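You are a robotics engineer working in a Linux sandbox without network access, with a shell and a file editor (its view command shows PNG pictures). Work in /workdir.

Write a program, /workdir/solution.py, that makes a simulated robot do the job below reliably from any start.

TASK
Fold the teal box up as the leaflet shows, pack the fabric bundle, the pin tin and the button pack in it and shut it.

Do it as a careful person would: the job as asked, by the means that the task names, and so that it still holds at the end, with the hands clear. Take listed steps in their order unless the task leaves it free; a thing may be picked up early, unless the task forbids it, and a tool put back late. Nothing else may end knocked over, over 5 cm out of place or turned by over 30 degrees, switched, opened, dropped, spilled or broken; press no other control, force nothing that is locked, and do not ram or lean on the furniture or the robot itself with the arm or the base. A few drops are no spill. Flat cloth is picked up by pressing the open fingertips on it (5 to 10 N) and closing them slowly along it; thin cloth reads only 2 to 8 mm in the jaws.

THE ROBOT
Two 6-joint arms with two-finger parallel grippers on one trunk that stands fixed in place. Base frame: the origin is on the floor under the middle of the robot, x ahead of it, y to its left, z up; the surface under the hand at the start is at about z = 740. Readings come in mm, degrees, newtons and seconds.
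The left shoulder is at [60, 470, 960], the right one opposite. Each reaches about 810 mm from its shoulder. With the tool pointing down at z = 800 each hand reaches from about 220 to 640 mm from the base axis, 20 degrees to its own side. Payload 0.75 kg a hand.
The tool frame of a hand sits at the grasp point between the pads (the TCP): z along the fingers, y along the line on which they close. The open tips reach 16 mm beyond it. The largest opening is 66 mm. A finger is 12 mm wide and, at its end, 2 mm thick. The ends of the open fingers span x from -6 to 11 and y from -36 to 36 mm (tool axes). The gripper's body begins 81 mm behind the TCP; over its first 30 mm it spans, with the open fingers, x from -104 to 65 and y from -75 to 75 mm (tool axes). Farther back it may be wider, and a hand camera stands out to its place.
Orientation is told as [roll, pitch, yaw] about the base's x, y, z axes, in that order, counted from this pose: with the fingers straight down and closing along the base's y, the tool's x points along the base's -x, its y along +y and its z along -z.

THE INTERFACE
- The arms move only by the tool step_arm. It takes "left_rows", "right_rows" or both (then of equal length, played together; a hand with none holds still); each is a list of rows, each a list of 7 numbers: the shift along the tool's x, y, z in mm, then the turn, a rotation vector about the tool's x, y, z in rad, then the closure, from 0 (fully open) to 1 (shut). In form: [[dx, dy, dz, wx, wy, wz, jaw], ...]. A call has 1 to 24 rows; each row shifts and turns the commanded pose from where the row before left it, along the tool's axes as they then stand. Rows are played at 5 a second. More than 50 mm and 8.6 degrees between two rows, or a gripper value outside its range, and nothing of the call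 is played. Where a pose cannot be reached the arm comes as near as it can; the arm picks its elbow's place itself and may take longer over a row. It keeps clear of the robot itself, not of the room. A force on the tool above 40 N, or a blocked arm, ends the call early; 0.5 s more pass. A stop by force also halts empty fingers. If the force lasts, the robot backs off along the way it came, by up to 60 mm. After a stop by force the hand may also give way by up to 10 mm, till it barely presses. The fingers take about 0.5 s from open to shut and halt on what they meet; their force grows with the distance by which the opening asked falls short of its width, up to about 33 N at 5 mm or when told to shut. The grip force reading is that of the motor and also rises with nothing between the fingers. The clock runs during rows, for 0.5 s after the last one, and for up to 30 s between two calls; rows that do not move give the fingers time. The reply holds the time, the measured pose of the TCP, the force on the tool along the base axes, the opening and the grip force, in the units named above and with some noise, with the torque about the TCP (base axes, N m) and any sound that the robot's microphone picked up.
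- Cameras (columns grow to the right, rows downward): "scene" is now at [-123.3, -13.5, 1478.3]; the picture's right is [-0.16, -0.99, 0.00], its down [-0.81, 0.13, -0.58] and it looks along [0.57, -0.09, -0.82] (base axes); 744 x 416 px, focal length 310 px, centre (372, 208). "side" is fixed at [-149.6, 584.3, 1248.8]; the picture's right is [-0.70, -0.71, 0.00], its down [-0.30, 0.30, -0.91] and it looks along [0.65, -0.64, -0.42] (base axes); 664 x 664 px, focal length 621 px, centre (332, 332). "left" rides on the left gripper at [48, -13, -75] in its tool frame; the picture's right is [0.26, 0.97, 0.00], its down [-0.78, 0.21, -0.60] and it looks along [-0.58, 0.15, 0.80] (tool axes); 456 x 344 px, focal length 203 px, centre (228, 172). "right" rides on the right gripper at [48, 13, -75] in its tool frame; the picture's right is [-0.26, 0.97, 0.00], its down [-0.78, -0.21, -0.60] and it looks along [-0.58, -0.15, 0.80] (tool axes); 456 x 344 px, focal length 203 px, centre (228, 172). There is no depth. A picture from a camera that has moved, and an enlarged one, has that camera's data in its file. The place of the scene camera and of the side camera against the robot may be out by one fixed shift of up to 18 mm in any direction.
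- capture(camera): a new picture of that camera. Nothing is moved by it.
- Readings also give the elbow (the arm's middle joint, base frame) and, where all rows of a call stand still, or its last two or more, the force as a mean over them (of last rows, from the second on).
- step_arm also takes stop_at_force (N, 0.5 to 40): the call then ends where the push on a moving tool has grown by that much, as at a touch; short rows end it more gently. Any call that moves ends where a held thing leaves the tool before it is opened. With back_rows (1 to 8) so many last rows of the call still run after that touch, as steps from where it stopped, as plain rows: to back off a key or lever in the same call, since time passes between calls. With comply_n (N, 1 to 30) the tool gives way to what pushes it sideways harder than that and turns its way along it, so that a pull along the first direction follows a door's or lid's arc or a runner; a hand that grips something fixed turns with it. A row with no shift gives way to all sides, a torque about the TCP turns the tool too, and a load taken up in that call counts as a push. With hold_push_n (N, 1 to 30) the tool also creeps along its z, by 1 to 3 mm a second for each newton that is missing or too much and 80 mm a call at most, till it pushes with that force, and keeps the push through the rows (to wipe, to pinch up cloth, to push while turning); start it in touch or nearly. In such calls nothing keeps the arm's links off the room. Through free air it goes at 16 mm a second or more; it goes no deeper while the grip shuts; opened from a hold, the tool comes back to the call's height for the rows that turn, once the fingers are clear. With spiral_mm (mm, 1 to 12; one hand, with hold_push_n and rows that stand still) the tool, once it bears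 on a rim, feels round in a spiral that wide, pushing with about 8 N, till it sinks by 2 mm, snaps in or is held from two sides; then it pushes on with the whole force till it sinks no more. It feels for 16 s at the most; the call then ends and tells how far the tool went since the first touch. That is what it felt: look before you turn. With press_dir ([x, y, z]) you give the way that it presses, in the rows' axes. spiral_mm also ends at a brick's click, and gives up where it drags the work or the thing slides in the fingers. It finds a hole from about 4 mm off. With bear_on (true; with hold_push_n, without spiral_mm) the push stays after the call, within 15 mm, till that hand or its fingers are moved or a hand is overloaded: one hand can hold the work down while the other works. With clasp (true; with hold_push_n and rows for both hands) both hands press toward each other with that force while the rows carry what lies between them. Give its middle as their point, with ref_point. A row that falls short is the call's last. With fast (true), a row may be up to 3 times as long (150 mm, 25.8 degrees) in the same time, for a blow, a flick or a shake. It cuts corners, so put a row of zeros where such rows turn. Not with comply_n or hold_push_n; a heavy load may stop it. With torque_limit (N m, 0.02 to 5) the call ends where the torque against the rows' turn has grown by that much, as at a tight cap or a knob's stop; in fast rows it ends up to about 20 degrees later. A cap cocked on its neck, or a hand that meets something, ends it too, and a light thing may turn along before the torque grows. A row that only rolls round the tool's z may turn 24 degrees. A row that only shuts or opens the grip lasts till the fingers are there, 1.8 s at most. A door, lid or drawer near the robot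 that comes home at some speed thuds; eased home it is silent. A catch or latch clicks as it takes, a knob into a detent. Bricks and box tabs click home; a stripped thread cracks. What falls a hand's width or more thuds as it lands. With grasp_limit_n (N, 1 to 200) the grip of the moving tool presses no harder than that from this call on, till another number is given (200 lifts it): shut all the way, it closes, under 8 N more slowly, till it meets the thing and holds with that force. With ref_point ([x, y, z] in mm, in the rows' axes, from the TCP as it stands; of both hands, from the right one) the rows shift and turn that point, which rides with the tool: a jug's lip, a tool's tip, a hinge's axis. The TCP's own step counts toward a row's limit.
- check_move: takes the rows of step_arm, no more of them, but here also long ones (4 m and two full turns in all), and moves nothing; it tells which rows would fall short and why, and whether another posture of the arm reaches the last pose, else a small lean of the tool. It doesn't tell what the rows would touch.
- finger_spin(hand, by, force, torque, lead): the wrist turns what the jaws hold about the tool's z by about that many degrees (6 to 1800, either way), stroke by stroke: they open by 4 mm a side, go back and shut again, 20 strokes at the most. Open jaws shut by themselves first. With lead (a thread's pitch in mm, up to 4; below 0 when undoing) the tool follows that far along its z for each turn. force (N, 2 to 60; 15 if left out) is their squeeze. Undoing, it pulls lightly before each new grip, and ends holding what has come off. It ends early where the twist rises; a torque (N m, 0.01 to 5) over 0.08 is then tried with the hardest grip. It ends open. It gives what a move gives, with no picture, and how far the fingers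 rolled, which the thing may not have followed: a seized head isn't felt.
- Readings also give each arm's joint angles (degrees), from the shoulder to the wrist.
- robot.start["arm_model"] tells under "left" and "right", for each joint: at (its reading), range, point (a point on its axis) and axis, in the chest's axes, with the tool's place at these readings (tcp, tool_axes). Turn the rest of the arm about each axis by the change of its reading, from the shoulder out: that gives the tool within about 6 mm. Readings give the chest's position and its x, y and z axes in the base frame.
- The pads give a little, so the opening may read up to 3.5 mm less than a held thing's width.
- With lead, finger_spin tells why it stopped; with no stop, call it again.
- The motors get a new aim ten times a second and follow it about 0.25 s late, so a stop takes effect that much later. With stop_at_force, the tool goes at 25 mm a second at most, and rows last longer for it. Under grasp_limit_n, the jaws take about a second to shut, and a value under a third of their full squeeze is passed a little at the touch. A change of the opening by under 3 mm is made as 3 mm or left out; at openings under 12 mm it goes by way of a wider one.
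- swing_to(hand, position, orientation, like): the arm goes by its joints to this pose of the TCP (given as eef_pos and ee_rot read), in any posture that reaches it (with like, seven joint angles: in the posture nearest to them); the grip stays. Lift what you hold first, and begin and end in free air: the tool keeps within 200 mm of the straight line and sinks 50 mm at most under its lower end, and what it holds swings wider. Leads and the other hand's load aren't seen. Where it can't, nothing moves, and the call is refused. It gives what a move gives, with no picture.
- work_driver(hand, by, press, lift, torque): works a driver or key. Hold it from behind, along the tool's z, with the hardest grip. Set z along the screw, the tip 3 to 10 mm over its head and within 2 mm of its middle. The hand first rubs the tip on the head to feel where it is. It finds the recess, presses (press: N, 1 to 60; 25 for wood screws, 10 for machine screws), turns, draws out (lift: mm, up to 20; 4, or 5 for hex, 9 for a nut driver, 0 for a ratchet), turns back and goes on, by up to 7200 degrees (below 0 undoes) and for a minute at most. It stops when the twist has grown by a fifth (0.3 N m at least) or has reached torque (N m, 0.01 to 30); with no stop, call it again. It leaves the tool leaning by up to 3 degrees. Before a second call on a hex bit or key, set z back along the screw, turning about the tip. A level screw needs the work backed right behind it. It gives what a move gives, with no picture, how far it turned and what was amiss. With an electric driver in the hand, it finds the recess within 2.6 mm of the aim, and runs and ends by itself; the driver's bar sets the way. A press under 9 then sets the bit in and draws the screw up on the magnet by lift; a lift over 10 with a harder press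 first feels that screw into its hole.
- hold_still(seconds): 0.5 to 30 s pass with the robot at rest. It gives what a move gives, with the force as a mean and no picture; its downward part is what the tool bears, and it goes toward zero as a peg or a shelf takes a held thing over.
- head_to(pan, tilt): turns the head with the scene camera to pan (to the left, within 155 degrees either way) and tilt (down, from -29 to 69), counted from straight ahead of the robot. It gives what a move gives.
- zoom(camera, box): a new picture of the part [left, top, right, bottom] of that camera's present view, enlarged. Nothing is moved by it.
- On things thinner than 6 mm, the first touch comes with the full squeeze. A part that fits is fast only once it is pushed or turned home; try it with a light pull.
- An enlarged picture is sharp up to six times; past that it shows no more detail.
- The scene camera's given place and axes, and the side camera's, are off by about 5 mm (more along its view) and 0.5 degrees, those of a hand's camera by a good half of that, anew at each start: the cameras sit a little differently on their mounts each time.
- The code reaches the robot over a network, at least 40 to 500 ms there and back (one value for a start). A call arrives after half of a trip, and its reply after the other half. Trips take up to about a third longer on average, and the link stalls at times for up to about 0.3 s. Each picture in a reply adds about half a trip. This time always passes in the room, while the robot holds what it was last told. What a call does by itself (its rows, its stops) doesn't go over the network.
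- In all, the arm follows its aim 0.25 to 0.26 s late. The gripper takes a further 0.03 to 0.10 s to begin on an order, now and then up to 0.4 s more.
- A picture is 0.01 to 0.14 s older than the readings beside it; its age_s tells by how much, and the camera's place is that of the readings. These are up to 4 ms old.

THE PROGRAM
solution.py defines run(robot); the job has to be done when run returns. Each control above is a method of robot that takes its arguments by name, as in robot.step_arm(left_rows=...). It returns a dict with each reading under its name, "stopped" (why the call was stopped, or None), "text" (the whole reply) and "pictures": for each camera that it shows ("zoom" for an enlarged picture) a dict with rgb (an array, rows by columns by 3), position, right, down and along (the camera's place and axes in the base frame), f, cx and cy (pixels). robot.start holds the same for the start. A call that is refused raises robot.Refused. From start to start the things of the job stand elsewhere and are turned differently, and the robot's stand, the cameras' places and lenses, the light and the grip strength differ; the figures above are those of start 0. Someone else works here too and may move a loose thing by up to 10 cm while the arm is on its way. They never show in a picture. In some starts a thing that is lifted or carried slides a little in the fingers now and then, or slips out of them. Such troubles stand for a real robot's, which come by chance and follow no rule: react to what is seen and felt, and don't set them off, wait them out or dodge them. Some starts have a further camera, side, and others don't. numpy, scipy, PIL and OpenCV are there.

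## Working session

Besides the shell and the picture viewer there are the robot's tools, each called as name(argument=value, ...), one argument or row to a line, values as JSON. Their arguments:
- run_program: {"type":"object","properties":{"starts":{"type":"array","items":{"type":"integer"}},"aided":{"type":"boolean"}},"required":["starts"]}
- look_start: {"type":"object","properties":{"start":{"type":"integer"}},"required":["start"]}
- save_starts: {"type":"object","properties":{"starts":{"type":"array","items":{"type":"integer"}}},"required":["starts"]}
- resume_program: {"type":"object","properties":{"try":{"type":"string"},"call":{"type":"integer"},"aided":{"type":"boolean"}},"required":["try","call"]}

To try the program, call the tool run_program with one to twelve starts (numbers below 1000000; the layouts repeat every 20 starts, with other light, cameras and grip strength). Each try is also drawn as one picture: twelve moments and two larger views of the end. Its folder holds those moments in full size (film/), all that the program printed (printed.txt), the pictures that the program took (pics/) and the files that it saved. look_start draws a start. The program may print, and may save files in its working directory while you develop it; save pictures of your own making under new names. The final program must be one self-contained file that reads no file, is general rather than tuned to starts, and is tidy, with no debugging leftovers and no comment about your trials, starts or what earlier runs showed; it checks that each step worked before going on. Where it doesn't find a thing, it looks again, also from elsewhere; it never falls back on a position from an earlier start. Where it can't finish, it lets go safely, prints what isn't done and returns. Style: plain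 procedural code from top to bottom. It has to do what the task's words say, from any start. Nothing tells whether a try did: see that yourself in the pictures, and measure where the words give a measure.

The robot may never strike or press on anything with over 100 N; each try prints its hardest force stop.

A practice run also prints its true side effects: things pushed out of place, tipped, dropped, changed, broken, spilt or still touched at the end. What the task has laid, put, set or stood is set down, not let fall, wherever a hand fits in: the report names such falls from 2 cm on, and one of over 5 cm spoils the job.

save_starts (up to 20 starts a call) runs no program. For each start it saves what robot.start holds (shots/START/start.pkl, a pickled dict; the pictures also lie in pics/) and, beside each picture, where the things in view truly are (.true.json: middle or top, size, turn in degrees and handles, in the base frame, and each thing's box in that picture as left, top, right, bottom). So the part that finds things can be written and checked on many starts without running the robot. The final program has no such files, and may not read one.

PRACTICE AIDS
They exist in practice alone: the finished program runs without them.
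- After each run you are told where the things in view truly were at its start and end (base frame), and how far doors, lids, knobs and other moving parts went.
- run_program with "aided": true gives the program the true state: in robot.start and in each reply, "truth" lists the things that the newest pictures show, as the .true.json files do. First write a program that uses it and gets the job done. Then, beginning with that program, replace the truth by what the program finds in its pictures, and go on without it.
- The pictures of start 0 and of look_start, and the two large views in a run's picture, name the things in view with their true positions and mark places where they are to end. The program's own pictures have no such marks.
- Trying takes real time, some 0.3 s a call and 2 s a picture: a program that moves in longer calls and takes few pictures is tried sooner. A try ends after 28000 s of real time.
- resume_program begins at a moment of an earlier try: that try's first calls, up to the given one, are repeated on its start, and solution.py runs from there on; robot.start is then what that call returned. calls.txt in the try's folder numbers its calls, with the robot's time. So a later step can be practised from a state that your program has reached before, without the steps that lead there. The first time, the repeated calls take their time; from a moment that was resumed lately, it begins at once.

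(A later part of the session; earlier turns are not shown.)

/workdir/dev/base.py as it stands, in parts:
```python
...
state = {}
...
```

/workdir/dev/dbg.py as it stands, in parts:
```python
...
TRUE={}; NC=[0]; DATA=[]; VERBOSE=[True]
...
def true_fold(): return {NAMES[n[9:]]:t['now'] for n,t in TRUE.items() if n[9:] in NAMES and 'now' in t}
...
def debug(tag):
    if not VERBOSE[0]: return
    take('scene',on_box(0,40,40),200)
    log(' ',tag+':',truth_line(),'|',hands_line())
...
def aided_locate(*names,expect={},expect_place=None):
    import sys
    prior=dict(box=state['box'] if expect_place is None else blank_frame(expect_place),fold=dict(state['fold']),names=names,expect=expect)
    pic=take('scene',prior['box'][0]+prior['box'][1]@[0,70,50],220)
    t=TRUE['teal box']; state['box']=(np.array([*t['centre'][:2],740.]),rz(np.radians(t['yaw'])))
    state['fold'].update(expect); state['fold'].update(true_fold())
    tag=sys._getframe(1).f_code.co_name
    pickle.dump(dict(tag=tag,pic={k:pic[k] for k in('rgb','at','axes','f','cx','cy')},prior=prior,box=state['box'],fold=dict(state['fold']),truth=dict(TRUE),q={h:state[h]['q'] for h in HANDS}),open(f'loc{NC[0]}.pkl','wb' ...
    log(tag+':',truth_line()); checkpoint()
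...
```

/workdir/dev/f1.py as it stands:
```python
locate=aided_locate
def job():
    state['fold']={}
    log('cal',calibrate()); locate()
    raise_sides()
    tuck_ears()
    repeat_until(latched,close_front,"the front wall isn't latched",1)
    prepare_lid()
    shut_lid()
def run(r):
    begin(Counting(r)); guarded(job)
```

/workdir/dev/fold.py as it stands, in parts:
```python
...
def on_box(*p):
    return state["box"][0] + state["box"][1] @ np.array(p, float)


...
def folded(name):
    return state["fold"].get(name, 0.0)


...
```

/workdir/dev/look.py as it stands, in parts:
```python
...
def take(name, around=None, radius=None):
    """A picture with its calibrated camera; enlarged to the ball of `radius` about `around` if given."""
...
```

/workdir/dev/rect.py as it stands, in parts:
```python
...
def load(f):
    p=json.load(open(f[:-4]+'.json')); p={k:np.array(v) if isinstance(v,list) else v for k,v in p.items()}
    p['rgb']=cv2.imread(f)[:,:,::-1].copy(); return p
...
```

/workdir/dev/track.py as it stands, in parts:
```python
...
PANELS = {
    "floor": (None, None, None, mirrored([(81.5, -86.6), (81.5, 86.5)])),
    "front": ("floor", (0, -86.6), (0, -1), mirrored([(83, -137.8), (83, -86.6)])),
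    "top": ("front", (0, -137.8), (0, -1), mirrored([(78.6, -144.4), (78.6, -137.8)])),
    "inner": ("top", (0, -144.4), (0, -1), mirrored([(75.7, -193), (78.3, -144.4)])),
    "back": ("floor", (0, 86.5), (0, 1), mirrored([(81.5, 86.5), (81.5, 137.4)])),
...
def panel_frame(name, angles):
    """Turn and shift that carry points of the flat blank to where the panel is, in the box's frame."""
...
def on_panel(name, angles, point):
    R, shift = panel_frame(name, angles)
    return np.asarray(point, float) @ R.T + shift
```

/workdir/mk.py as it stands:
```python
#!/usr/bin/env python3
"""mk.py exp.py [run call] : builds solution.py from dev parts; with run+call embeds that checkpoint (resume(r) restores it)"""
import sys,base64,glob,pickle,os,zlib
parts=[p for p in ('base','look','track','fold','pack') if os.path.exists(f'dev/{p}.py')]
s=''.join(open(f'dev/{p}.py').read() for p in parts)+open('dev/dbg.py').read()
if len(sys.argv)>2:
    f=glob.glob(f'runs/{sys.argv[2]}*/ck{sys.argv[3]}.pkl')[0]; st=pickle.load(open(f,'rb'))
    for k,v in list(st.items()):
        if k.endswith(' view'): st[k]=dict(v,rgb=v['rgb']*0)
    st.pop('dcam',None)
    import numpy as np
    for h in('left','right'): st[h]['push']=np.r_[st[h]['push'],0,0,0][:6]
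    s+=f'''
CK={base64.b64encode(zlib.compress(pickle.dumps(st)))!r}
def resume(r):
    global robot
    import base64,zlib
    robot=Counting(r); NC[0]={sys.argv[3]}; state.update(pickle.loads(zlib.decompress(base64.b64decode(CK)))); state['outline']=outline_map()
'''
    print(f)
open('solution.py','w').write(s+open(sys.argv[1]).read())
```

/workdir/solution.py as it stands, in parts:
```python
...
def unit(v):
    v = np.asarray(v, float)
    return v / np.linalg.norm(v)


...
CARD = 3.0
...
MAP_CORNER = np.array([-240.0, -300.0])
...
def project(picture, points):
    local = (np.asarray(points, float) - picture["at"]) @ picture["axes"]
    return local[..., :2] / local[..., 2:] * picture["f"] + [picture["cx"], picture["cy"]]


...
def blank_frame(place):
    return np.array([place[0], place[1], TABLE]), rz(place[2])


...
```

run_program(
  starts=[7,2,13],
  aided=true,
)

```text
start 7: the program ran to its end; ended at 304 s after 174 calls; force stops 0; side effects: none; picture: runs/051_start7/film.png
truly, at the start (base frame, mm): teal box middle [336.0, -103.0, 741.0], turned -126.0 degrees; fabric bundle middle [247.0, 299.0, 749.0], turned 159.0 degrees; teal box inside top [337.0, -104.0, 743.0], turned -126.0 degrees; pin tin middle [349.0, 299.0, 749.0], turned 171.0 degrees; button pack middle [464.0, 263.0, 749.0], turned 75.0 degrees; teal box front wall middle [245.0, -37.0, 741.0], turned to -0.0 degrees (shut 90.0, open 0.0); teal box left front ear middle [308.0, 50.0, 741.0], turned to -0.0 degrees (shut 90.0, open 0.0); teal box wall top middle [222.0, -20.0, 741.0], turned to -0.0 degrees (shut 90.0, open 0.0); teal box inner wall middle [199.0, -3.0, 741.0], turned to -0.0 degrees (shut 90.0, open 0.0); teal box left side middle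 [399.0, -17.0, 741.0], turned to -0.0 degrees (shut 90.0, open 0.0); teal box right front ear middle [182.0, -123.0, 741.0], turned to -0.0 degrees (shut 90.0, open 0.0); teal box right side middle [272.0, -190.0, 741.0], turned to -0.0 degrees (shut 90.0, open 0.0); teal box back wall middle [426.0, -169.0, 741.0], turned to -0.0 degrees (shut 90.0, open 0.0); teal box left back ear middle [489.0, -83.0, 741.0], turned to 0.0 degrees (shut 90.0, open 0.0); thread cone middle [595.0, 615.0, 771.0], turned -90.0 degrees; teal box right back ear middle [362.0, -255.0, 741.0], turned to 0.0 degrees (shut 90.0, open 0.0)
truly, at the end (base frame, mm): teal box middle [401.0, -24.0, 742.0], turned -164.0 degrees; fabric bundle middle [247.0, 299.0, 749.0], turned 159.0 degrees; teal box inside top [402.0, -25.0, 743.0], turned -164.0 degrees; pin tin middle [349.0, 299.0, 749.0], turned 171.0 degrees; button pack middle [464.0, 263.0, 749.0], turned 75.0 degrees; teal box right lid wing middle [370.0, -264.0, 742.0], turned to 0.0 degrees (shut 90.0, open 0.0); teal box lid flap middle [491.0, -333.0, 742.0], turned to 0.0 degrees (shut 90.0, open 0.0); teal box lid middle [462.0, -234.0, 742.0], turned to -0.0 degrees (shut 90.0, open 0.0); folded yellow t-shirt middle [318.0, -653.0, 771.0], turned -89.0 degrees; teal box right back ear middle [331.0, -161.0, 748.0], turned to -0.1 degrees (shut 90.0, open 0.0); folded yellow t-shirt middle [316.0, -650.0, 750.0], turned -91.0 degrees; teal box inner wall middle [354.0, 139.0, 743.0], turned to 0.1 degrees (shut 90.0, open 0.0); teal box back wall middle [433.0, -132.0, 742.0], turned to 0.0 degrees (shut 90.0, open 0.0); teal box wall top middle [362.0, 112.0, 742.0], turned to -0.0 degrees (shut 90.0, open 0.0); teal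 box left lid wing middle [556.0, -211.0, 742.0], turned to 1.4 degrees (shut 90.0, open 0.0); teal box left front ear middle [472.0, 114.0, 746.0], turned to 0.1 degrees (shut 90.0, open 0.0)
truly, parts that move: teal box front wall turns from 90 (shut) to 0 (open) degrees: -0 at the start, -0.1 to 5.1 on the way, 0.9 at the end; teal box left front ear turns from 90 (shut) to 0 (open) degrees: -0 at the start, -0 to 0.1 on the way, 0.1 at the end; teal box wall top turns from 90 (shut) to 0 (open) degrees: -0 at the start, -0.1 to 0.1 on the way, -0 at the end; teal box inner wall turns from 90 (shut) to 0 (open) degrees: -0 at the start, -0 to 0.3 on the way, 0.1 at the end; teal box left side turns from 90 (shut) to 0 (open) degrees: -0 at the start, -0 to 38.7 on the way, 10.5 at the end; teal box right front ear turns from 90 (shut) to 0 (open) degrees: -0 at the start, -0.1 to -0 on the way, -0.1 at the end; teal box right side turns from 90 (shut) to 0 (open) degrees: -0 at the start, -0 to 28 on the way, 15.8 at the end; teal box back wall turns from 90 (shut) to 0 (open) degrees: -0 at the start, -0 to 12.6 on the way, 0 at the end
FAILED 173 Trouble("the far side can't be lifted") ['job:1284', 'raise_sides:852']
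end 174 box [401, -24, 742] y-164 t0

start 2: the program ran to its end; ended at 295 s after 147 calls; force stops 0; side effects: none; picture: runs/051_start2/film.png
truly, at the start (base frame, mm): teal box middle [459.0, -90.0, 741.0], turned -150.0 degrees; fabric bundle middle [353.0, 280.0, 749.0], turned 127.0 degrees; teal box inside top [459.0, -91.0, 743.0], turned -150.0 degrees; pin tin middle [455.0, 275.0, 749.0], turned -37.0 degrees; button pack middle [601.0, 262.0, 749.0], turned -54.0 degrees; teal box right front ear middle [310.0, -46.0, 741.0], turned to -0.0 degrees (shut 90.0, open 0.0); teal box front wall middle [403.0, 8.0, 741.0], turned to -0.0 degrees (shut 90.0, open 0.0); teal box wall top middle [388.0, 33.0, 741.0], turned to -0.0 degrees (shut 90.0, open 0.0); teal box right side middle [366.0, -143.0, 741.0], turned to -0.0 degrees (shut 90.0, open 0.0); teal box inner wall middle [374.0, 57.0, 741.0], turned to -0.0 degrees (shut 90.0, open 0.0); teal box left front ear middle [495.0, 61.0, 741.0], turned to -0.0 degrees (shut 90.0, open 0.0); teal box left side middle [552.0, -36.0, 741.0], turned to -0.0 degrees (shut 90.0, open 0.0); teal box right back ear middle [422.0, -240.0, 741.0], turned to 0.0 degrees (shut 90.0, open 0.0); teal box back wall middle [515.0, -187.0, 741.0], turned to -0.0 degrees (shut 90.0, open 0.0); teal box left back ear middle [607.0, -133.0, 741.0], turned to 0.0 degrees (shut 90.0, open 0.0); teal box right lid wing middle [486.0, -331.0, 741.0], turned to 0.0 degrees (shut 90.0, open 0.0)
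truly, at the end (base frame, mm): teal box middle [395.0, -18.0, 742.0], turned -161.0 degrees; fabric bundle middle [353.0, 280.0, 749.0], turned 127.0 degrees; teal box inside top [395.0, -20.0, 743.0], turned -161.0 degrees; pin tin middle [455.0, 275.0, 749.0], turned -37.0 degrees; button pack middle [601.0, 262.0, 749.0], turned -54.0 degrees; teal box right lid wing middle [376.0, -260.0, 742.0], turned to 0.0 degrees (shut 90.0, open 0.0); teal box lid flap middle [500.0, -322.0, 742.0], turned to 0.0 degrees (shut 90.0, open 0.0); teal box lid middle [467.0, -225.0, 741.0], turned to 0.0 degrees (shut 90.0, open 0.0); teal box right back ear middle [330.0, -159.0, 742.0], turned to -0.0 degrees (shut 90.0, open 0.0); teal box inner wall middle [339.0, 142.0, 743.0], turned to 0.0 degrees (shut 90.0, open 0.0); folded yellow t-shirt middle [468.0, -653.0, 771.0], turned -89.0 degrees; folded yellow t-shirt middle [466.0, -650.0, 750.0], turned -91.0 degrees; teal box wall top middle [348.0, 115.0, 742.0], turned to -0.0 degrees (shut 90.0, open 0.0); teal box back wall middle [432.0, -124.0, 742.0], turned to -0.0 degrees (shut 90.0, open 0.0); teal box left front ear middle [458.0, 123.0, 747.0], turned to 0.1 degrees (shut 90.0, open 0.0); teal box left lid wing middle [559.0, -196.0, 742.0], turned to 1.4 degrees (shut 90.0, open 0.0)
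truly, parts that move: teal box right front ear turns from 90 (shut) to 0 (open) degrees: -0 at the start, -0 to -0 on the way, -0 at the end; teal box front wall turns from 90 (shut) to 0 (open) degrees: -0 at the start, -0 to 5.3 on the way, 0.9 at the end; teal box wall top turns from 90 (shut) to 0 (open) degrees: -0 at the start, -0 to -0 on the way, -0 at the end; teal box right side turns from 90 (shut) to 0 (open) degrees: -0 at the start, -0 to 7.3 on the way, 1 at the end; teal box inner wall turns from 90 (shut) to 0 (open) degrees: -0 at the start, -0 to 0.1 on the way, 0 at the end; teal box left front ear turns from 90 (shut) to 0 (open) degrees: -0 at the start, -0 to 0.1 on the way, 0.1 at the end; teal box left side turns from 90 (shut) to 0 (open) degrees: -0 at the start, -0 to 41.5 on the way, 11.7 at the end; teal box right back ear turns from 90 (shut) to 0 (open) degrees: 0 at the start, 0 to 0 on the way, -0 at the end
FAILED 146 Trouble("the far side can't be lifted") ['job:1284', 'raise_sides:852']
end 147 box [395, -18, 742] y-161 t0

start 13: the program ran to its end; ended at 299 s after 143 calls; force stops 0; side effects: none; picture: runs/051_start13/film.png
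truly, at the start (base frame, mm): teal box middle [395.0, -23.0, 741.0], turned 175.0 degrees; fabric bundle middle [391.0, 321.0, 749.0], turned -92.0 degrees; teal box inside top [394.0, -25.0, 743.0], turned 175.0 degrees; pin tin middle [488.0, 309.0, 749.0], turned 62.0 degrees; button pack middle [312.0, 246.0, 749.0], turned 36.0 degrees; teal box right side middle [288.0, -13.0, 741.0], turned to -0.0 degrees (shut 90.0, open 0.0); teal box back wall middle [385.0, -135.0, 741.0], turned to -0.0 degrees (shut 90.0, open 0.0); teal box right back ear middle [278.0, -125.0, 741.0], turned to 0.0 degrees (shut 90.0, open 0.0); teal box inner wall middle [410.0, 146.0, 741.0], turned to -0.0 degrees (shut 90.0, open 0.0); teal box front wall middle [405.0, 89.0, 741.0], turned to -0.0 degrees (shut 90.0, open 0.0); teal box left side middle [501.0, -32.0, 741.0], turned to -0.0 degrees (shut 90.0, open 0.0); teal box right front ear middle [298.0, 99.0, 741.0], turned to -0.0 degrees (shut 90.0, open 0.0); teal box wall top middle [407.0, 118.0, 741.0], turned to -0.0 degrees (shut 90.0, open 0.0); teal box left back ear middle [491.0, -144.0, 741.0], turned to 0.0 degrees (shut 90.0, open 0.0); teal box left front ear middle [511.0, 80.0, 741.0], turned to -0.0 degrees (shut 90.0, open 0.0); teal box lid middle [375.0, -241.0, 741.0], turned to 0.0 degrees (shut 90.0, open 0.0)
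truly, at the end (base frame, mm): teal box middle [402.0, -11.0, 742.0], turned -165.0 degrees; fabric bundle middle [391.0, 321.0, 749.0], turned -92.0 degrees; teal box inside top [403.0, -13.0, 743.0], turned -165.0 degrees; pin tin middle [488.0, 309.0, 749.0], turned 62.0 degrees; button pack middle [312.0, 246.0, 749.0], turned 36.0 degrees; teal box right lid wing middle [367.0, -251.0, 742.0], turned to 0.0 degrees (shut 90.0, open 0.0); teal box lid flap middle [486.0, -322.0, 742.0], turned to -0.0 degrees (shut 90.0, open 0.0); teal box lid middle [459.0, -223.0, 742.0], turned to 0.0 degrees (shut 90.0, open 0.0); folded yellow t-shirt middle [368.0, -653.0, 771.0], turned -89.0 degrees; folded yellow t-shirt middle [366.0, -650.0, 750.0], turned -91.0 degrees; teal box right back ear middle [329.0, -147.0, 749.0], turned to -0.2 degrees (shut 90.0, open 0.0); teal box inner wall middle [358.0, 153.0, 743.0], turned to 0.1 degrees (shut 90.0, open 0.0); teal box wall top middle [365.0, 125.0, 742.0], turned to -0.1 degrees (shut 90.0, open 0.0); teal box back wall middle [431.0, -120.0, 741.0], turned to -0.0 degrees (shut 90.0, open 0.0); teal box left lid wing middle [554.0, -201.0, 742.0], turned to 1.4 degrees (shut 90.0, open 0.0); teal box front wall middle [373.0, 97.0, 742.0], turned to 0.9 degrees (shut 90.0, open 0.0)
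truly, parts that move: teal box right side turns from 90 (shut) to 0 (open) degrees: -0 at the start, -0 to 32.7 on the way, 17.6 at the end; teal box back wall turns from 90 (shut) to 0 (open) degrees: -0 at the start, -0 to 12.4 on the way, -0 at the end; teal box right back ear turns from 90 (shut) to 0 (open) degrees: 0 at the start, -0.2 to 0 on the way, -0.2 at the end; teal box inner wall turns from 90 (shut) to 0 (open) degrees: -0 at the start, -0 to 0.3 on the way, 0.1 at the end; teal box front wall turns from 90 (shut) to 0 (open) degrees: -0 at the start, -0 to 5 on the way, 0.9 at the end; teal box left side turns from 90 (shut) to 0 (open) degrees: -0 at the start, -0 to 38.5 on the way, 10.9 at the end; teal box right front ear turns from 90 (shut) to 0 (open) degrees: -0 at the start, -0.2 to -0 on the way, -0.2 at the end; teal box wall top turns from 90 (shut) to 0 (open) degrees: -0 at the start, -0.2 to -0 on the way, -0.1 at the end
FAILED 142 Trouble("the far side can't be lifted") ['job:1284', 'raise_sides:852']
end 143 box [402, -11, 742] y-165 t0
```

```bash
cd /workdir; for s in 7 2 13; do grep -v CHECKP runs/051_start$s/log.txt | cut -c1-190 | head -8; done; python3 - <<'EOF'
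import pickle,glob
f=sorted(glob.glob('runs/051_start13/loc*.pkl'))[-1]; d=pickle.load(open(f,'rb')); print(f,list(d['truth']))
EOF
```

```text
[82] cal (np.float64(0.6318414959945731), 17)
[83] job: box [399, -28, 742] y-163 t0 
[94]   tipped: box [398, -26, 742] y-163 t0 RS=11 | l p=[-90  -3   6] e=[ 0 -3  1] F=[-11   5  24] w=6.0 | r p=[ 38  18 138] e=[-25  18   2] F=[12  9 -2] w=50.0
[99] tip_up: box [397, -26, 742] y-163 t0 
[110]   tipped: box [413, -19, 790] y-163 t37 RS=28 LS=37 FW=5 BW=12 | l p=[-92  -3   6] e=[-2 -3  1] F=[-12   7  24] w=6.5 | r p=[ 41  14 137] e=[-21  14   1] F=[13  9 -1] w=50.2
[115] tip_up: box [397, -24, 742] y-163 t0 
[126]   tipped: box [412, -16, 792] y-163 t38 RS=25 LS=38 FW=5 BW=12 | l p=[-88  -2   6] e=[ 2 -2  1] F=[-13  10  24] w=6.5 | r p=[ 40  16 137] e=[-22  16   1] F=[14 11 -3] w=49.2
[131] tip_up: box [395, -21, 742] y-162 t0 
[66] cal (np.float64(0.7830412604970889), 17)
[67] job: box [398, -30, 742] y-163 t0 
[78]   tipped: box [418, -23, 795] y-163 t41 RS=7 LS=41 FW=5 BW=13 | l p=[-91  -1   6] e=[-1 -1  1] F=[-19  19  21] w=7.0 | r p=[ 45  14 138] e=[-18  14   2] F=[15  7  0] w=51.2
[83] tip_up: box [399, -29, 742] y-163 t0 
[94]   tipped: box [418, -22, 795] y-163 t41 RS=6 LS=42 FW=5 BW=14 | l p=[-89  -2   5] e=[ 1 -2  1] F=[-8  2 26] w=7.3 | r p=[ 44  16 137] e=[-18  16   1] F=[14  7 -1] w=51.2
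[99] tip_up: box [398, -28, 742] y-163 t0 
[110]   tipped: box [416, -18, 795] y-162 t41 RS=6 LS=41 FW=5 BW=14 | l p=[-90  -2   5] e=[ 0 -2  1] F=[-15  12  24] w=6.5 | r p=[ 44  15 135] e=[-18  15  -1] F=[14  7 -2] w=51.2
[115] tip_up: box [397, -24, 742] y-162 t0 
[63] cal (np.float64(1.0042778860115553), 17)
[64] job: box [407, -26, 742] y-166 t0 
[75]   tipped: box [407, -25, 742] y-165 t0 RS=12 | l p=[-89  -3   5] e=[ 1 -3  0] F=[-16  13  26] w=5.8 | r p=[ 37  19 141] e=[-25  19   5] F=[10  9 -2] w=49.6
[80] tip_up: box [406, -24, 742] y-165 t0 
[91]   tipped: box [421, -18, 790] y-165 t36 RS=33 LS=36 FW=5 BW=11 | l p=[-87  -3   5] e=[ 3 -3  0] F=[-11   9  24] w=5.4 | r p=[ 40  17 139] e=[-22  17   3] F=[12  9 -1] w=51.0
[96] tip_up: box [406, -20, 742] y-165 t0 
[107]   tipped: box [420, -13, 791] y-165 t38 RS=29 LS=38 FW=5 BW=12 | l p=[-92  -2   5] e=[-2 -2  1] F=[-11   6  24] w=6.1 | r p=[ 40  18 136] e=[-22  18   0] F=[12 12 -1] w=50.3
[112] tip_up: box [404, -17, 742] y-165 t0 
runs/051_start13/loc96.pkl ['teal box', 'fabric bundle', 'teal box inside', 'pin tin', 'button pack', 'teal box right lid wing', 'teal box lid flap', 'teal box lid', 'folded yellow t-shirt', 'teal box right back ear', 'teal box inner wall', 'teal box wall top', 'teal box back wall', 'teal box left lid wing', 'teal box front wall']
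```

```bash
cd /workdir && for s in 7 2 13; do ls -l --time-style=full-iso runs/051_start$s/*.pkl runs/051_start$s/film.png | awk '{print $7,$9}' | sort | sed -n '1p;$p'; done; nproc; python3 - <<'EOF'
s=open('dev/dbg.py').read()
s=s.replace('''    t=TRUE['teal box']; state['box']=''','''    keep=dict(TRUE)
    for n in names:
        if n not in true_fold():
            c=np.mean(PANELS[n][3],0); take('scene',prior['box'][0]+prior['box'][1]@on_panel(n,{**state['fold'],**expect},(*c,1.5)),30)
            keep.update(TRUE); TRUE.update(keep)
    t=TRUE['teal box']; state['box']=''')
s=s.replace("take('scene',on_box(0,40,40),200)","take('scene',*((on_box(0,-70,40),105) if folded('inner')<90 or folded('front')<80 else (on_box(0,80,70),180)))")
open('dev/dbg.py','w').write(s)
EOF
python3 mk.py dev/f1.py
```

```text
00:00:00.000000000 runs/051_start7/film.png
08:29:45.210728078 runs/051_start7/ck173.pkl
00:00:00.000000000 runs/051_start2/film.png
08:29:21.536527595 runs/051_start2/ck146.pkl
00:00:00.000000000 runs/051_start13/film.png
08:29:17.569341938 runs/051_start13/ck142.pkl
2
```

run_program(
  starts=[2,13],
  aided=true,
)

```text
start 2: the program ran to its end; ended at 296 s after 155 calls; force stops 0; side effects: none; picture: runs/052_start2/film.png
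truly, at the start (base frame, mm): teal box middle [459.0, -90.0, 741.0], turned -150.0 degrees; fabric bundle middle [353.0, 280.0, 749.0], turned 127.0 degrees; teal box inside top [459.0, -91.0, 743.0], turned -150.0 degrees; pin tin middle [455.0, 275.0, 749.0], turned -37.0 degrees; button pack middle [601.0, 262.0, 749.0], turned -54.0 degrees; teal box right front ear middle [310.0, -46.0, 741.0], turned to -0.0 degrees (shut 90.0, open 0.0); teal box front wall middle [403.0, 8.0, 741.0], turned to -0.0 degrees (shut 90.0, open 0.0); teal box wall top middle [388.0, 33.0, 741.0], turned to -0.0 degrees (shut 90.0, open 0.0); teal box right side middle [366.0, -143.0, 741.0], turned to -0.0 degrees (shut 90.0, open 0.0); teal box inner wall middle [374.0, 57.0, 741.0], turned to -0.0 degrees (shut 90.0, open 0.0); teal box left front ear middle [495.0, 61.0, 741.0], turned to -0.0 degrees (shut 90.0, open 0.0); teal box left side middle [552.0, -36.0, 741.0], turned to -0.0 degrees (shut 90.0, open 0.0); teal box right back ear middle [422.0, -240.0, 741.0], turned to 0.0 degrees (shut 90.0, open 0.0); teal box back wall middle [515.0, -187.0, 741.0], turned to -0.0 degrees (shut 90.0, open 0.0); teal box left back ear middle [607.0, -133.0, 741.0], turned to 0.0 degrees (shut 90.0, open 0.0); teal box right lid wing middle [486.0, -331.0, 741.0], turned to 0.0 degrees (shut 90.0, open 0.0)
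truly, at the end (base frame, mm): teal box middle [394.0, -20.0, 742.0], turned -161.0 degrees; fabric bundle middle [353.0, 280.0, 749.0], turned 127.0 degrees; teal box inside top [395.0, -22.0, 743.0], turned -161.0 degrees; pin tin middle [455.0, 275.0, 749.0], turned -37.0 degrees; button pack middle [601.0, 262.0, 749.0], turned -54.0 degrees; teal box right lid wing middle [377.0, -262.0, 742.0], turned to 0.1 degrees (shut 90.0, open 0.0); teal box lid flap middle [501.0, -324.0, 742.0], turned to 0.0 degrees (shut 90.0, open 0.0); teal box lid middle [467.0, -227.0, 741.0], turned to 0.0 degrees (shut 90.0, open 0.0); teal box right back ear middle [330.0, -161.0, 742.0], turned to -0.0 degrees (shut 90.0, open 0.0); folded yellow t-shirt middle [468.0, -653.0, 771.0], turned -89.0 degrees; teal box inner wall middle [338.0, 140.0, 743.0], turned to 0.0 degrees (shut 90.0, open 0.0); folded yellow t-shirt middle [466.0, -650.0, 750.0], turned -91.0 degrees; teal box wall top middle [347.0, 113.0, 742.0], turned to -0.1 degrees (shut 90.0, open 0.0); teal box back wall middle [431.0, -126.0, 742.0], turned to -0.0 degrees (shut 90.0, open 0.0); teal box left front ear middle [457.0, 121.0, 747.0], turned to 0.0 degrees (shut 90.0, open 0.0); teal box left lid wing middle [559.0, -198.0, 742.0], turned to 1.4 degrees (shut 90.0, open 0.0)
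truly, parts that move: teal box right front ear turns from 90 (shut) to 0 (open) degrees: -0 at the start, -0 to -0 on the way, -0 at the end; teal box front wall turns from 90 (shut) to 0 (open) degrees: -0 at the start, -0 to 5.3 on the way, 0.8 at the end; teal box wall top turns from 90 (shut) to 0 (open) degrees: -0 at the start, -0.1 to -0 on the way, -0.1 at the end; teal box right side turns from 90 (shut) to 0 (open) degrees: -0 at the start, -0.2 to 7.5 on the way, 1 at the end; teal box inner wall turns from 90 (shut) to 0 (open) degrees: -0 at the start, -0 to 0.1 on the way, 0 at the end; teal box left front ear turns from 90 (shut) to 0 (open) degrees: -0 at the start, -0 to -0 on the way, 0 at the end; teal box left side turns from 90 (shut) to 0 (open) degrees: -0 at the start, -0 to 41.6 on the way, 12.5 at the end; teal box right back ear turns from 90 (shut) to 0 (open) degrees: 0 at the start, 0 to 0 on the way, -0 at the end
FAILED 154 Trouble("the far side can't be lifted") ['job:1289', 'raise_sides:852']
end 155 box [394, -20, 742] y-161 t0

start 13: the program ran to its end; ended at 300 s after 150 calls; force stops 0; side effects: none; picture: runs/052_start13/film.png
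truly, at the start (base frame, mm): teal box middle [395.0, -23.0, 741.0], turned 175.0 degrees; fabric bundle middle [391.0, 321.0, 749.0], turned -92.0 degrees; teal box inside top [394.0, -25.0, 743.0], turned 175.0 degrees; pin tin middle [488.0, 309.0, 749.0], turned 62.0 degrees; button pack middle [312.0, 246.0, 749.0], turned 36.0 degrees; teal box right side middle [288.0, -13.0, 741.0], turned to -0.0 degrees (shut 90.0, open 0.0); teal box back wall middle [385.0, -135.0, 741.0], turned to -0.0 degrees (shut 90.0, open 0.0); teal box right back ear middle [278.0, -125.0, 741.0], turned to 0.0 degrees (shut 90.0, open 0.0); teal box inner wall middle [410.0, 146.0, 741.0], turned to -0.0 degrees (shut 90.0, open 0.0); teal box front wall middle [405.0, 89.0, 741.0], turned to -0.0 degrees (shut 90.0, open 0.0); teal box left side middle [501.0, -32.0, 741.0], turned to -0.0 degrees (shut 90.0, open 0.0); teal box right front ear middle [298.0, 99.0, 741.0], turned to -0.0 degrees (shut 90.0, open 0.0); teal box wall top middle [407.0, 118.0, 741.0], turned to -0.0 degrees (shut 90.0, open 0.0); teal box left back ear middle [491.0, -144.0, 741.0], turned to 0.0 degrees (shut 90.0, open 0.0); teal box left front ear middle [511.0, 80.0, 741.0], turned to -0.0 degrees (shut 90.0, open 0.0); teal box lid middle [375.0, -241.0, 741.0], turned to 0.0 degrees (shut 90.0, open 0.0)
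truly, at the end (base frame, mm): teal box middle [402.0, -9.0, 742.0], turned -165.0 degrees; fabric bundle middle [391.0, 321.0, 749.0], turned -92.0 degrees; teal box inside top [402.0, -10.0, 743.0], turned -165.0 degrees; pin tin middle [488.0, 309.0, 749.0], turned 62.0 degrees; button pack middle [312.0, 246.0, 749.0], turned 36.0 degrees; teal box right lid wing middle [367.0, -249.0, 742.0], turned to 0.1 degrees (shut 90.0, open 0.0); teal box lid flap middle [486.0, -319.0, 741.0], turned to 0.0 degrees (shut 90.0, open 0.0); teal box lid middle [459.0, -220.0, 741.0], turned to -0.0 degrees (shut 90.0, open 0.0); folded yellow t-shirt middle [368.0, -653.0, 771.0], turned -89.0 degrees; folded yellow t-shirt middle [366.0, -650.0, 750.0], turned -91.0 degrees; teal box inner wall middle [357.0, 155.0, 743.0], turned to 0.1 degrees (shut 90.0, open 0.0); teal box right back ear middle [329.0, -145.0, 749.0], turned to -0.2 degrees (shut 90.0, open 0.0); teal box wall top middle [364.0, 127.0, 742.0], turned to -0.1 degrees (shut 90.0, open 0.0); teal box left lid wing middle [554.0, -198.0, 742.0], turned to 1.4 degrees (shut 90.0, open 0.0); teal box back wall middle [431.0, -117.0, 741.0], turned to -0.0 degrees (shut 90.0, open 0.0); teal box front wall middle [372.0, 100.0, 742.0], turned to 0.8 degrees (shut 90.0, open 0.0)
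truly, parts that move: teal box right side turns from 90 (shut) to 0 (open) degrees: -0 at the start, -0 to 28.9 on the way, 16.4 at the end; teal box back wall turns from 90 (shut) to 0 (open) degrees: -0 at the start, -0 to 12.2 on the way, -0 at the end; teal box right back ear turns from 90 (shut) to 0 (open) degrees: 0 at the start, -0.2 to 0 on the way, -0.2 at the end; teal box inner wall turns from 90 (shut) to 0 (open) degrees: -0 at the start, -0 to 0.3 on the way, 0.1 at the end; teal box front wall turns from 90 (shut) to 0 (open) degrees: -0 at the start, -0 to 5.1 on the way, 0.8 at the end; teal box left side turns from 90 (shut) to 0 (open) degrees: -0 at the start, -0 to 38 on the way, 11.8 at the end; teal box right front ear turns from 90 (shut) to 0 (open) degrees: -0 at the start, -0.2 to -0 on the way, -0.2 at the end; teal box wall top turns from 90 (shut) to 0 (open) degrees: -0 at the start, -0.2 to -0 on the way, -0.1 at the end
FAILED 149 Trouble("the far side can't be lifted") ['job:1289', 'raise_sides:852']
end 150 box [402, -9, 742] y-165 t0
```

```bash
cd /workdir && cat >> dev/track.py <<'EOF'


def cut_edges():
    """Points along the card's cut edges, each with its outward direction and the number of its panel."""
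    points = []
    for number, (_, _, _, corners) in enumerate(PANELS.values()):
        corners = np.array(corners, float)
        for a, b in zip(corners, np.roll(corners, 1, 0)):
            outward = unit([b[1] - a[1], a[0] - b[0]])
            outward *= np.sign(outward @ (a - corners.mean(0)))
            count = max(1, round(np.linalg.norm(b - a) / EDGE_STEP))
            for s in (np.arange(count) + 0.5) / count:
                p = a + s * (b - a)
                if not any(inside_panel(other, p + 4 * outward) for other in PANELS if joined(other, list(PANELS)[number])):
                    points.append([*p, CARD / 2, *outward, 0, number])
    points = np.array(points)
    return points[:, :3], points[:, 3:6], points[:, 6].astype(int)


def joined(a, b):
    return PANELS[a][0] == b or PANELS[b][0] == a


def inside_panel(name, point):
    return cv2.pointPolygonTest(np.float32(PANELS[name][3]), (float(point[0]), float(point[1])), False) >= 0


def panel_map():
    """The number of the panel at each square millimetre of the flat blank; -1 beside it."""
    numbers = np.full((750, 480), -1, np.int16)
    for number, (_, _, _, corners) in enumerate(PANELS.values()):
        cv2.fillPoly(numbers, [np.round(corners - MAP_CORNER).astype(np.int32)], number)
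    return numbers


EDGE_STEP = 5.0
EDGES = cut_edges()
PANEL_MAP = panel_map()
SLABS = [np.array([(x, y, z) for x, y in corners for z in (0, CARD)]) for _, _, _, corners in PANELS.values()]


def balanced(picture):
    """The picture's colours as shares of the table's colour."""
    rgb = cv2.GaussianBlur(picture["rgb"].astype(np.float32), (0, 0), 0.6)
    light = rgb.min(2) > np.percentile(rgb.min(2), 70)
    return rgb / np.median(rgb[light], 0)


def box_evidence(picture):
    """Per pixel: how much it looks like a face of the card (or, below zero, like none), and like a cut edge."""
    rgb = balanced(picture)
    r, g, b = np.moveaxis(rgb, 2, 0)
    grey = rgb.mean(2)
    tint = (np.minimum(g, b) - r) / (grey + 0.08)
    face = np.clip((tint - 0.3) / 0.2, -1, 1)
    robot_part = cv2.morphologyEx(np.uint8((grey < 0.4) & (np.abs(tint) < 0.2)), cv2.MORPH_OPEN, np.ones((7, 7), np.uint8))
    walled_in = ndimage.binary_fill_holes(ndimage.binary_closing(face > 0, iterations=3)) & (face < 0)
    patches = cv2.morphologyEx(np.uint8(walled_in), cv2.MORPH_OPEN, np.ones((7, 7), np.uint8))
    known = cv2.dilate(robot_part | patches, np.ones((5, 5), np.uint8)) == 0
    warm = (r - g) / (grey + 0.08)
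    edge = np.clip(cv2.morphologyEx(warm, cv2.MORPH_TOPHAT, np.ones((9, 9), np.uint8)) / 0.3 - 0.4, -0.4, 1)
    return np.float32(face * known), np.float32(cv2.GaussianBlur(edge * known, (0, 0), 0.8))


def box_match(picture, evidence, place, angles):
    """How well the box, so placed and folded, explains the picture; in pixels."""
    origin, B = blank_frame(place)
    frames = [panel_frame(name, angles) for name in PANELS]
    turns = np.array([B @ R for R, _ in frames])
    shifts = np.array([origin + B @ shift for _, shift in frames])
    cover = np.zeros(evidence[0].shape, np.uint8)
    for slab, R, shift in zip(SLABS, turns, shifts):
        hull = cv2.convexHull(np.float32(project(picture, slab @ R.T + shift) - 0.5))
        cv2.fillConvexPoly(cover, np.int32(hull * 16), 1, shift=4)
    points, outward, owner = EDGES
    points = np.einsum("nij,nj->ni", turns[owner], points) + shifts[owner]
    sight = picture["at"] - points
    distance = np.linalg.norm(sight, axis=1)
    facing = np.maximum((np.einsum("nij,nj->ni", turns[owner], outward) * sight).sum(1), 0) / distance
    flat, toward = (points - shifts[:, None]) @ turns, sight @ turns
    share = (CARD / 2 - flat[..., 2]) / np.where(np.abs(toward[..., 2]) < 1e-6, 1e-6, toward[..., 2])
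    hit = np.clip(flat[..., :2] + share[..., None] * toward[..., :2] - MAP_CORNER, 0, [479, 749]).astype(int)
    hidden = ((share * distance > 2) & (PANEL_MAP[hit[..., 1], hit[..., 0]] == np.arange(len(PANELS))[:, None])).any(0)
    area = ~hidden * facing * CARD * EDGE_STEP * (picture["f"] / distance) ** 2
    pixels = project(picture, points)[:, ::-1].T - 0.5
    face, edge = (ndimage.map_coordinates(e, pixels, order=1) for e in evidence)
    return cv2.mean(evidence[0], cover)[0] * cv2.countNonZero(cover) + area @ (3 * edge - face), cover


def fit_box(picture, place, angles, free):
    """The place and the `free` angles that explain the picture best, and the share of the card that agrees."""
    evidence = box_evidence(picture)
    start = np.r_[place[:2], np.degrees(place[2]), [angles.get(name, 0.0) for name in free]]

    def unpack(x):
        return np.r_[x[:2], np.radians(x[2])], {**angles, **dict(zip(free, x[3:]))}

    def score(x):
        return box_match(picture, evidence, *unpack(x))[0] - 0.5 * np.abs(x - start)[3:].sum()

    single = list(np.diag([1, 1, 0.4] + [1.2] * len(free)))
    ways = single + [single[2] + single[0] * k for k in (-0.8, 0.8)]
    ways += [single[3 + i] - k * single[3 + j] for i, a in enumerate(free) for j, b in enumerate(free) if PANELS[b][0] == a for k in (1, 1.4)]
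    x, best = start, score(start)
    for step in (8, 4, "sweep", 4, 2, "sweep", 2, 1, 0.5, 0.25):
        if step == "sweep":
            for k in range(3, len(x)):
                best, x = max(((score(y), y) for y in [x] + [np.r_[x[:k], a, x[k + 1:]] for a in range(-4, 125, 3)]), key=lambda t: t[0])
            continue
        for _ in range(8):
            before = best
            for way in ways:
                for sign in (1, -1):
                    while (trial := score(x + sign * step * way)) > best:
                        x, best = x + sign * step * way, trial
            if best == before:
                break
    cover = box_match(picture, evidence, *unpack(x))[1] > 0
    return *unpack(x), np.sum(cover & (evidence[0] > 0)) / max(1, np.sum(cover & (evidence[0] != 0)))
EOF
cat > dev/olddata.py <<'EOF'
"""builds /tmp/old.pkl from earlier experiment runs: pictures + printed truth"""
import glob,json,re,pickle,numpy as np,cv2
G={'__name__':'x'}; exec(open('/workdir/solution.py').read(),G); st=G['state']
N={'RS':'near side','LS':'far side','RFE':'near front ear','LFE':'far front ear','RBE':'near back ear','LBE':'far back ear','FW':'front','WT':'top','IW':'inner','BW':'back','L':'lid','LF':'flap','RLW':'near wing','LLW':'far wing'}
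st.update(pickle.load(open('/workdir/runs/020_start7/ck77.pkl','rb')))
out=[]; fold={}
for r in '022 024 025 026 027 029 037 039 040 041 049 050'.split():
    d=f'/workdir/runs/{r}_start7'; lines=[l for l in open(d+'/printed.txt') if ': box [' in l]
    pics=sorted(glob.glob(d+'/pics/*_zoom.png'))[-len(lines):]
    if r=='026': fold={}
    for l,p in zip(lines,pics):
        m=re.search(r'\[(\d+)\] (.*): box \[(.*)\] y(\S+) t(\d+)(.*)',l); c=[float(x) for x in m[3].split(',')]
        listed={N[k]:float(v) for k,v in re.findall(r'(\w+)=(-?\d+)',m[6])}; fold.update(listed)
        if int(m[5])>1: continue
        j=json.load(open(p[:-3]+'json')); j=j.get('camera',j)
        pic=dict(j,rgb=cv2.imread(p)[...,::-1].copy()); pic['at'],pic['axes']=G['camera_pose']('scene',pic)
        out.append(dict(id=f'{r}/{m[1]}',tag=m[2],pic=pic,place=np.array([c[0],c[1],np.radians(float(m[4]))]),fold=dict(fold),listed=listed))
pickle.dump(out,open('/tmp/old.pkl','wb')); print(len(out),[(d['id'],d['tag']) for d in out if d['tag']])
EOF
python3 mk.py dev/f1.py; head -c 500 runs/050_start7/pics/569_zoom.json; python3 dev/olddata.py
```

```text
{"position": [-121.2, -0.0, 1479.5], "right": [-0.0001, -1.0, 0.0], "down": [-0.809, 0.0001, -0.5878], "along": [0.5878, -0.0001, -0.809], "f": 941.7, "cx": 406.1, "cy": 193.2, "age_s": 0.027}136 [('022/99', 'end'), ('022/120', 'end'), ('024/133', 'rel'), ('024/137', 'rel'), ('024/143', 'rel'), ('024/145', 'wait'), ('024/149', 'rel'), ('024/155', 'rel'), ('024/157', 'wait'), ('024/161', 'rel'), ('024/167', 'rel'), ('024/169', 'wait'), ('024/175', 'rel'), ('024/177', 'wait'), ('024/180', 'end'), ('025/196', 'near'), ('025/212', 'ear'), ('025/224', 'ear'), ('025/226', 'ears'), ('025/241', 'ear'), ('025/251', 'ear'), ('025/253', 'ears'), ('026/207', 'ear'),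 ('026/215', 'ear'), ('026/217', 'ears'), ('026/226', 'ear'), ('026/233', 'ear'), ('026/248', 'rel'), ('027/256', 'rel'), ('029/270', 'up'), ('029/273', 'free'), ('029/298', 'rel'), ('037/310', 'rel'), ('039/306', 'rolled'), ('039/313', 'sq'), ('039/317', 'off'), ('039/329', 'rel'), ('040/346', 'moved'), ('040/358', 'up'), ('040/362', 'rel'), ('040/364', 'rest'), ('041/393', 'rest'), ('049/411', 'up'), ('049/415', 'rest'), ('049/423', 'rel'), ('049/432', 'wing'), ('049/441', 'rel'), ('049/451', 'wing'), ('049/458', 'rel'), ('050/481', 'free'), ('050/492', 'left off'), ('050/500', 'free'), ('050/502', 'wait')]
```

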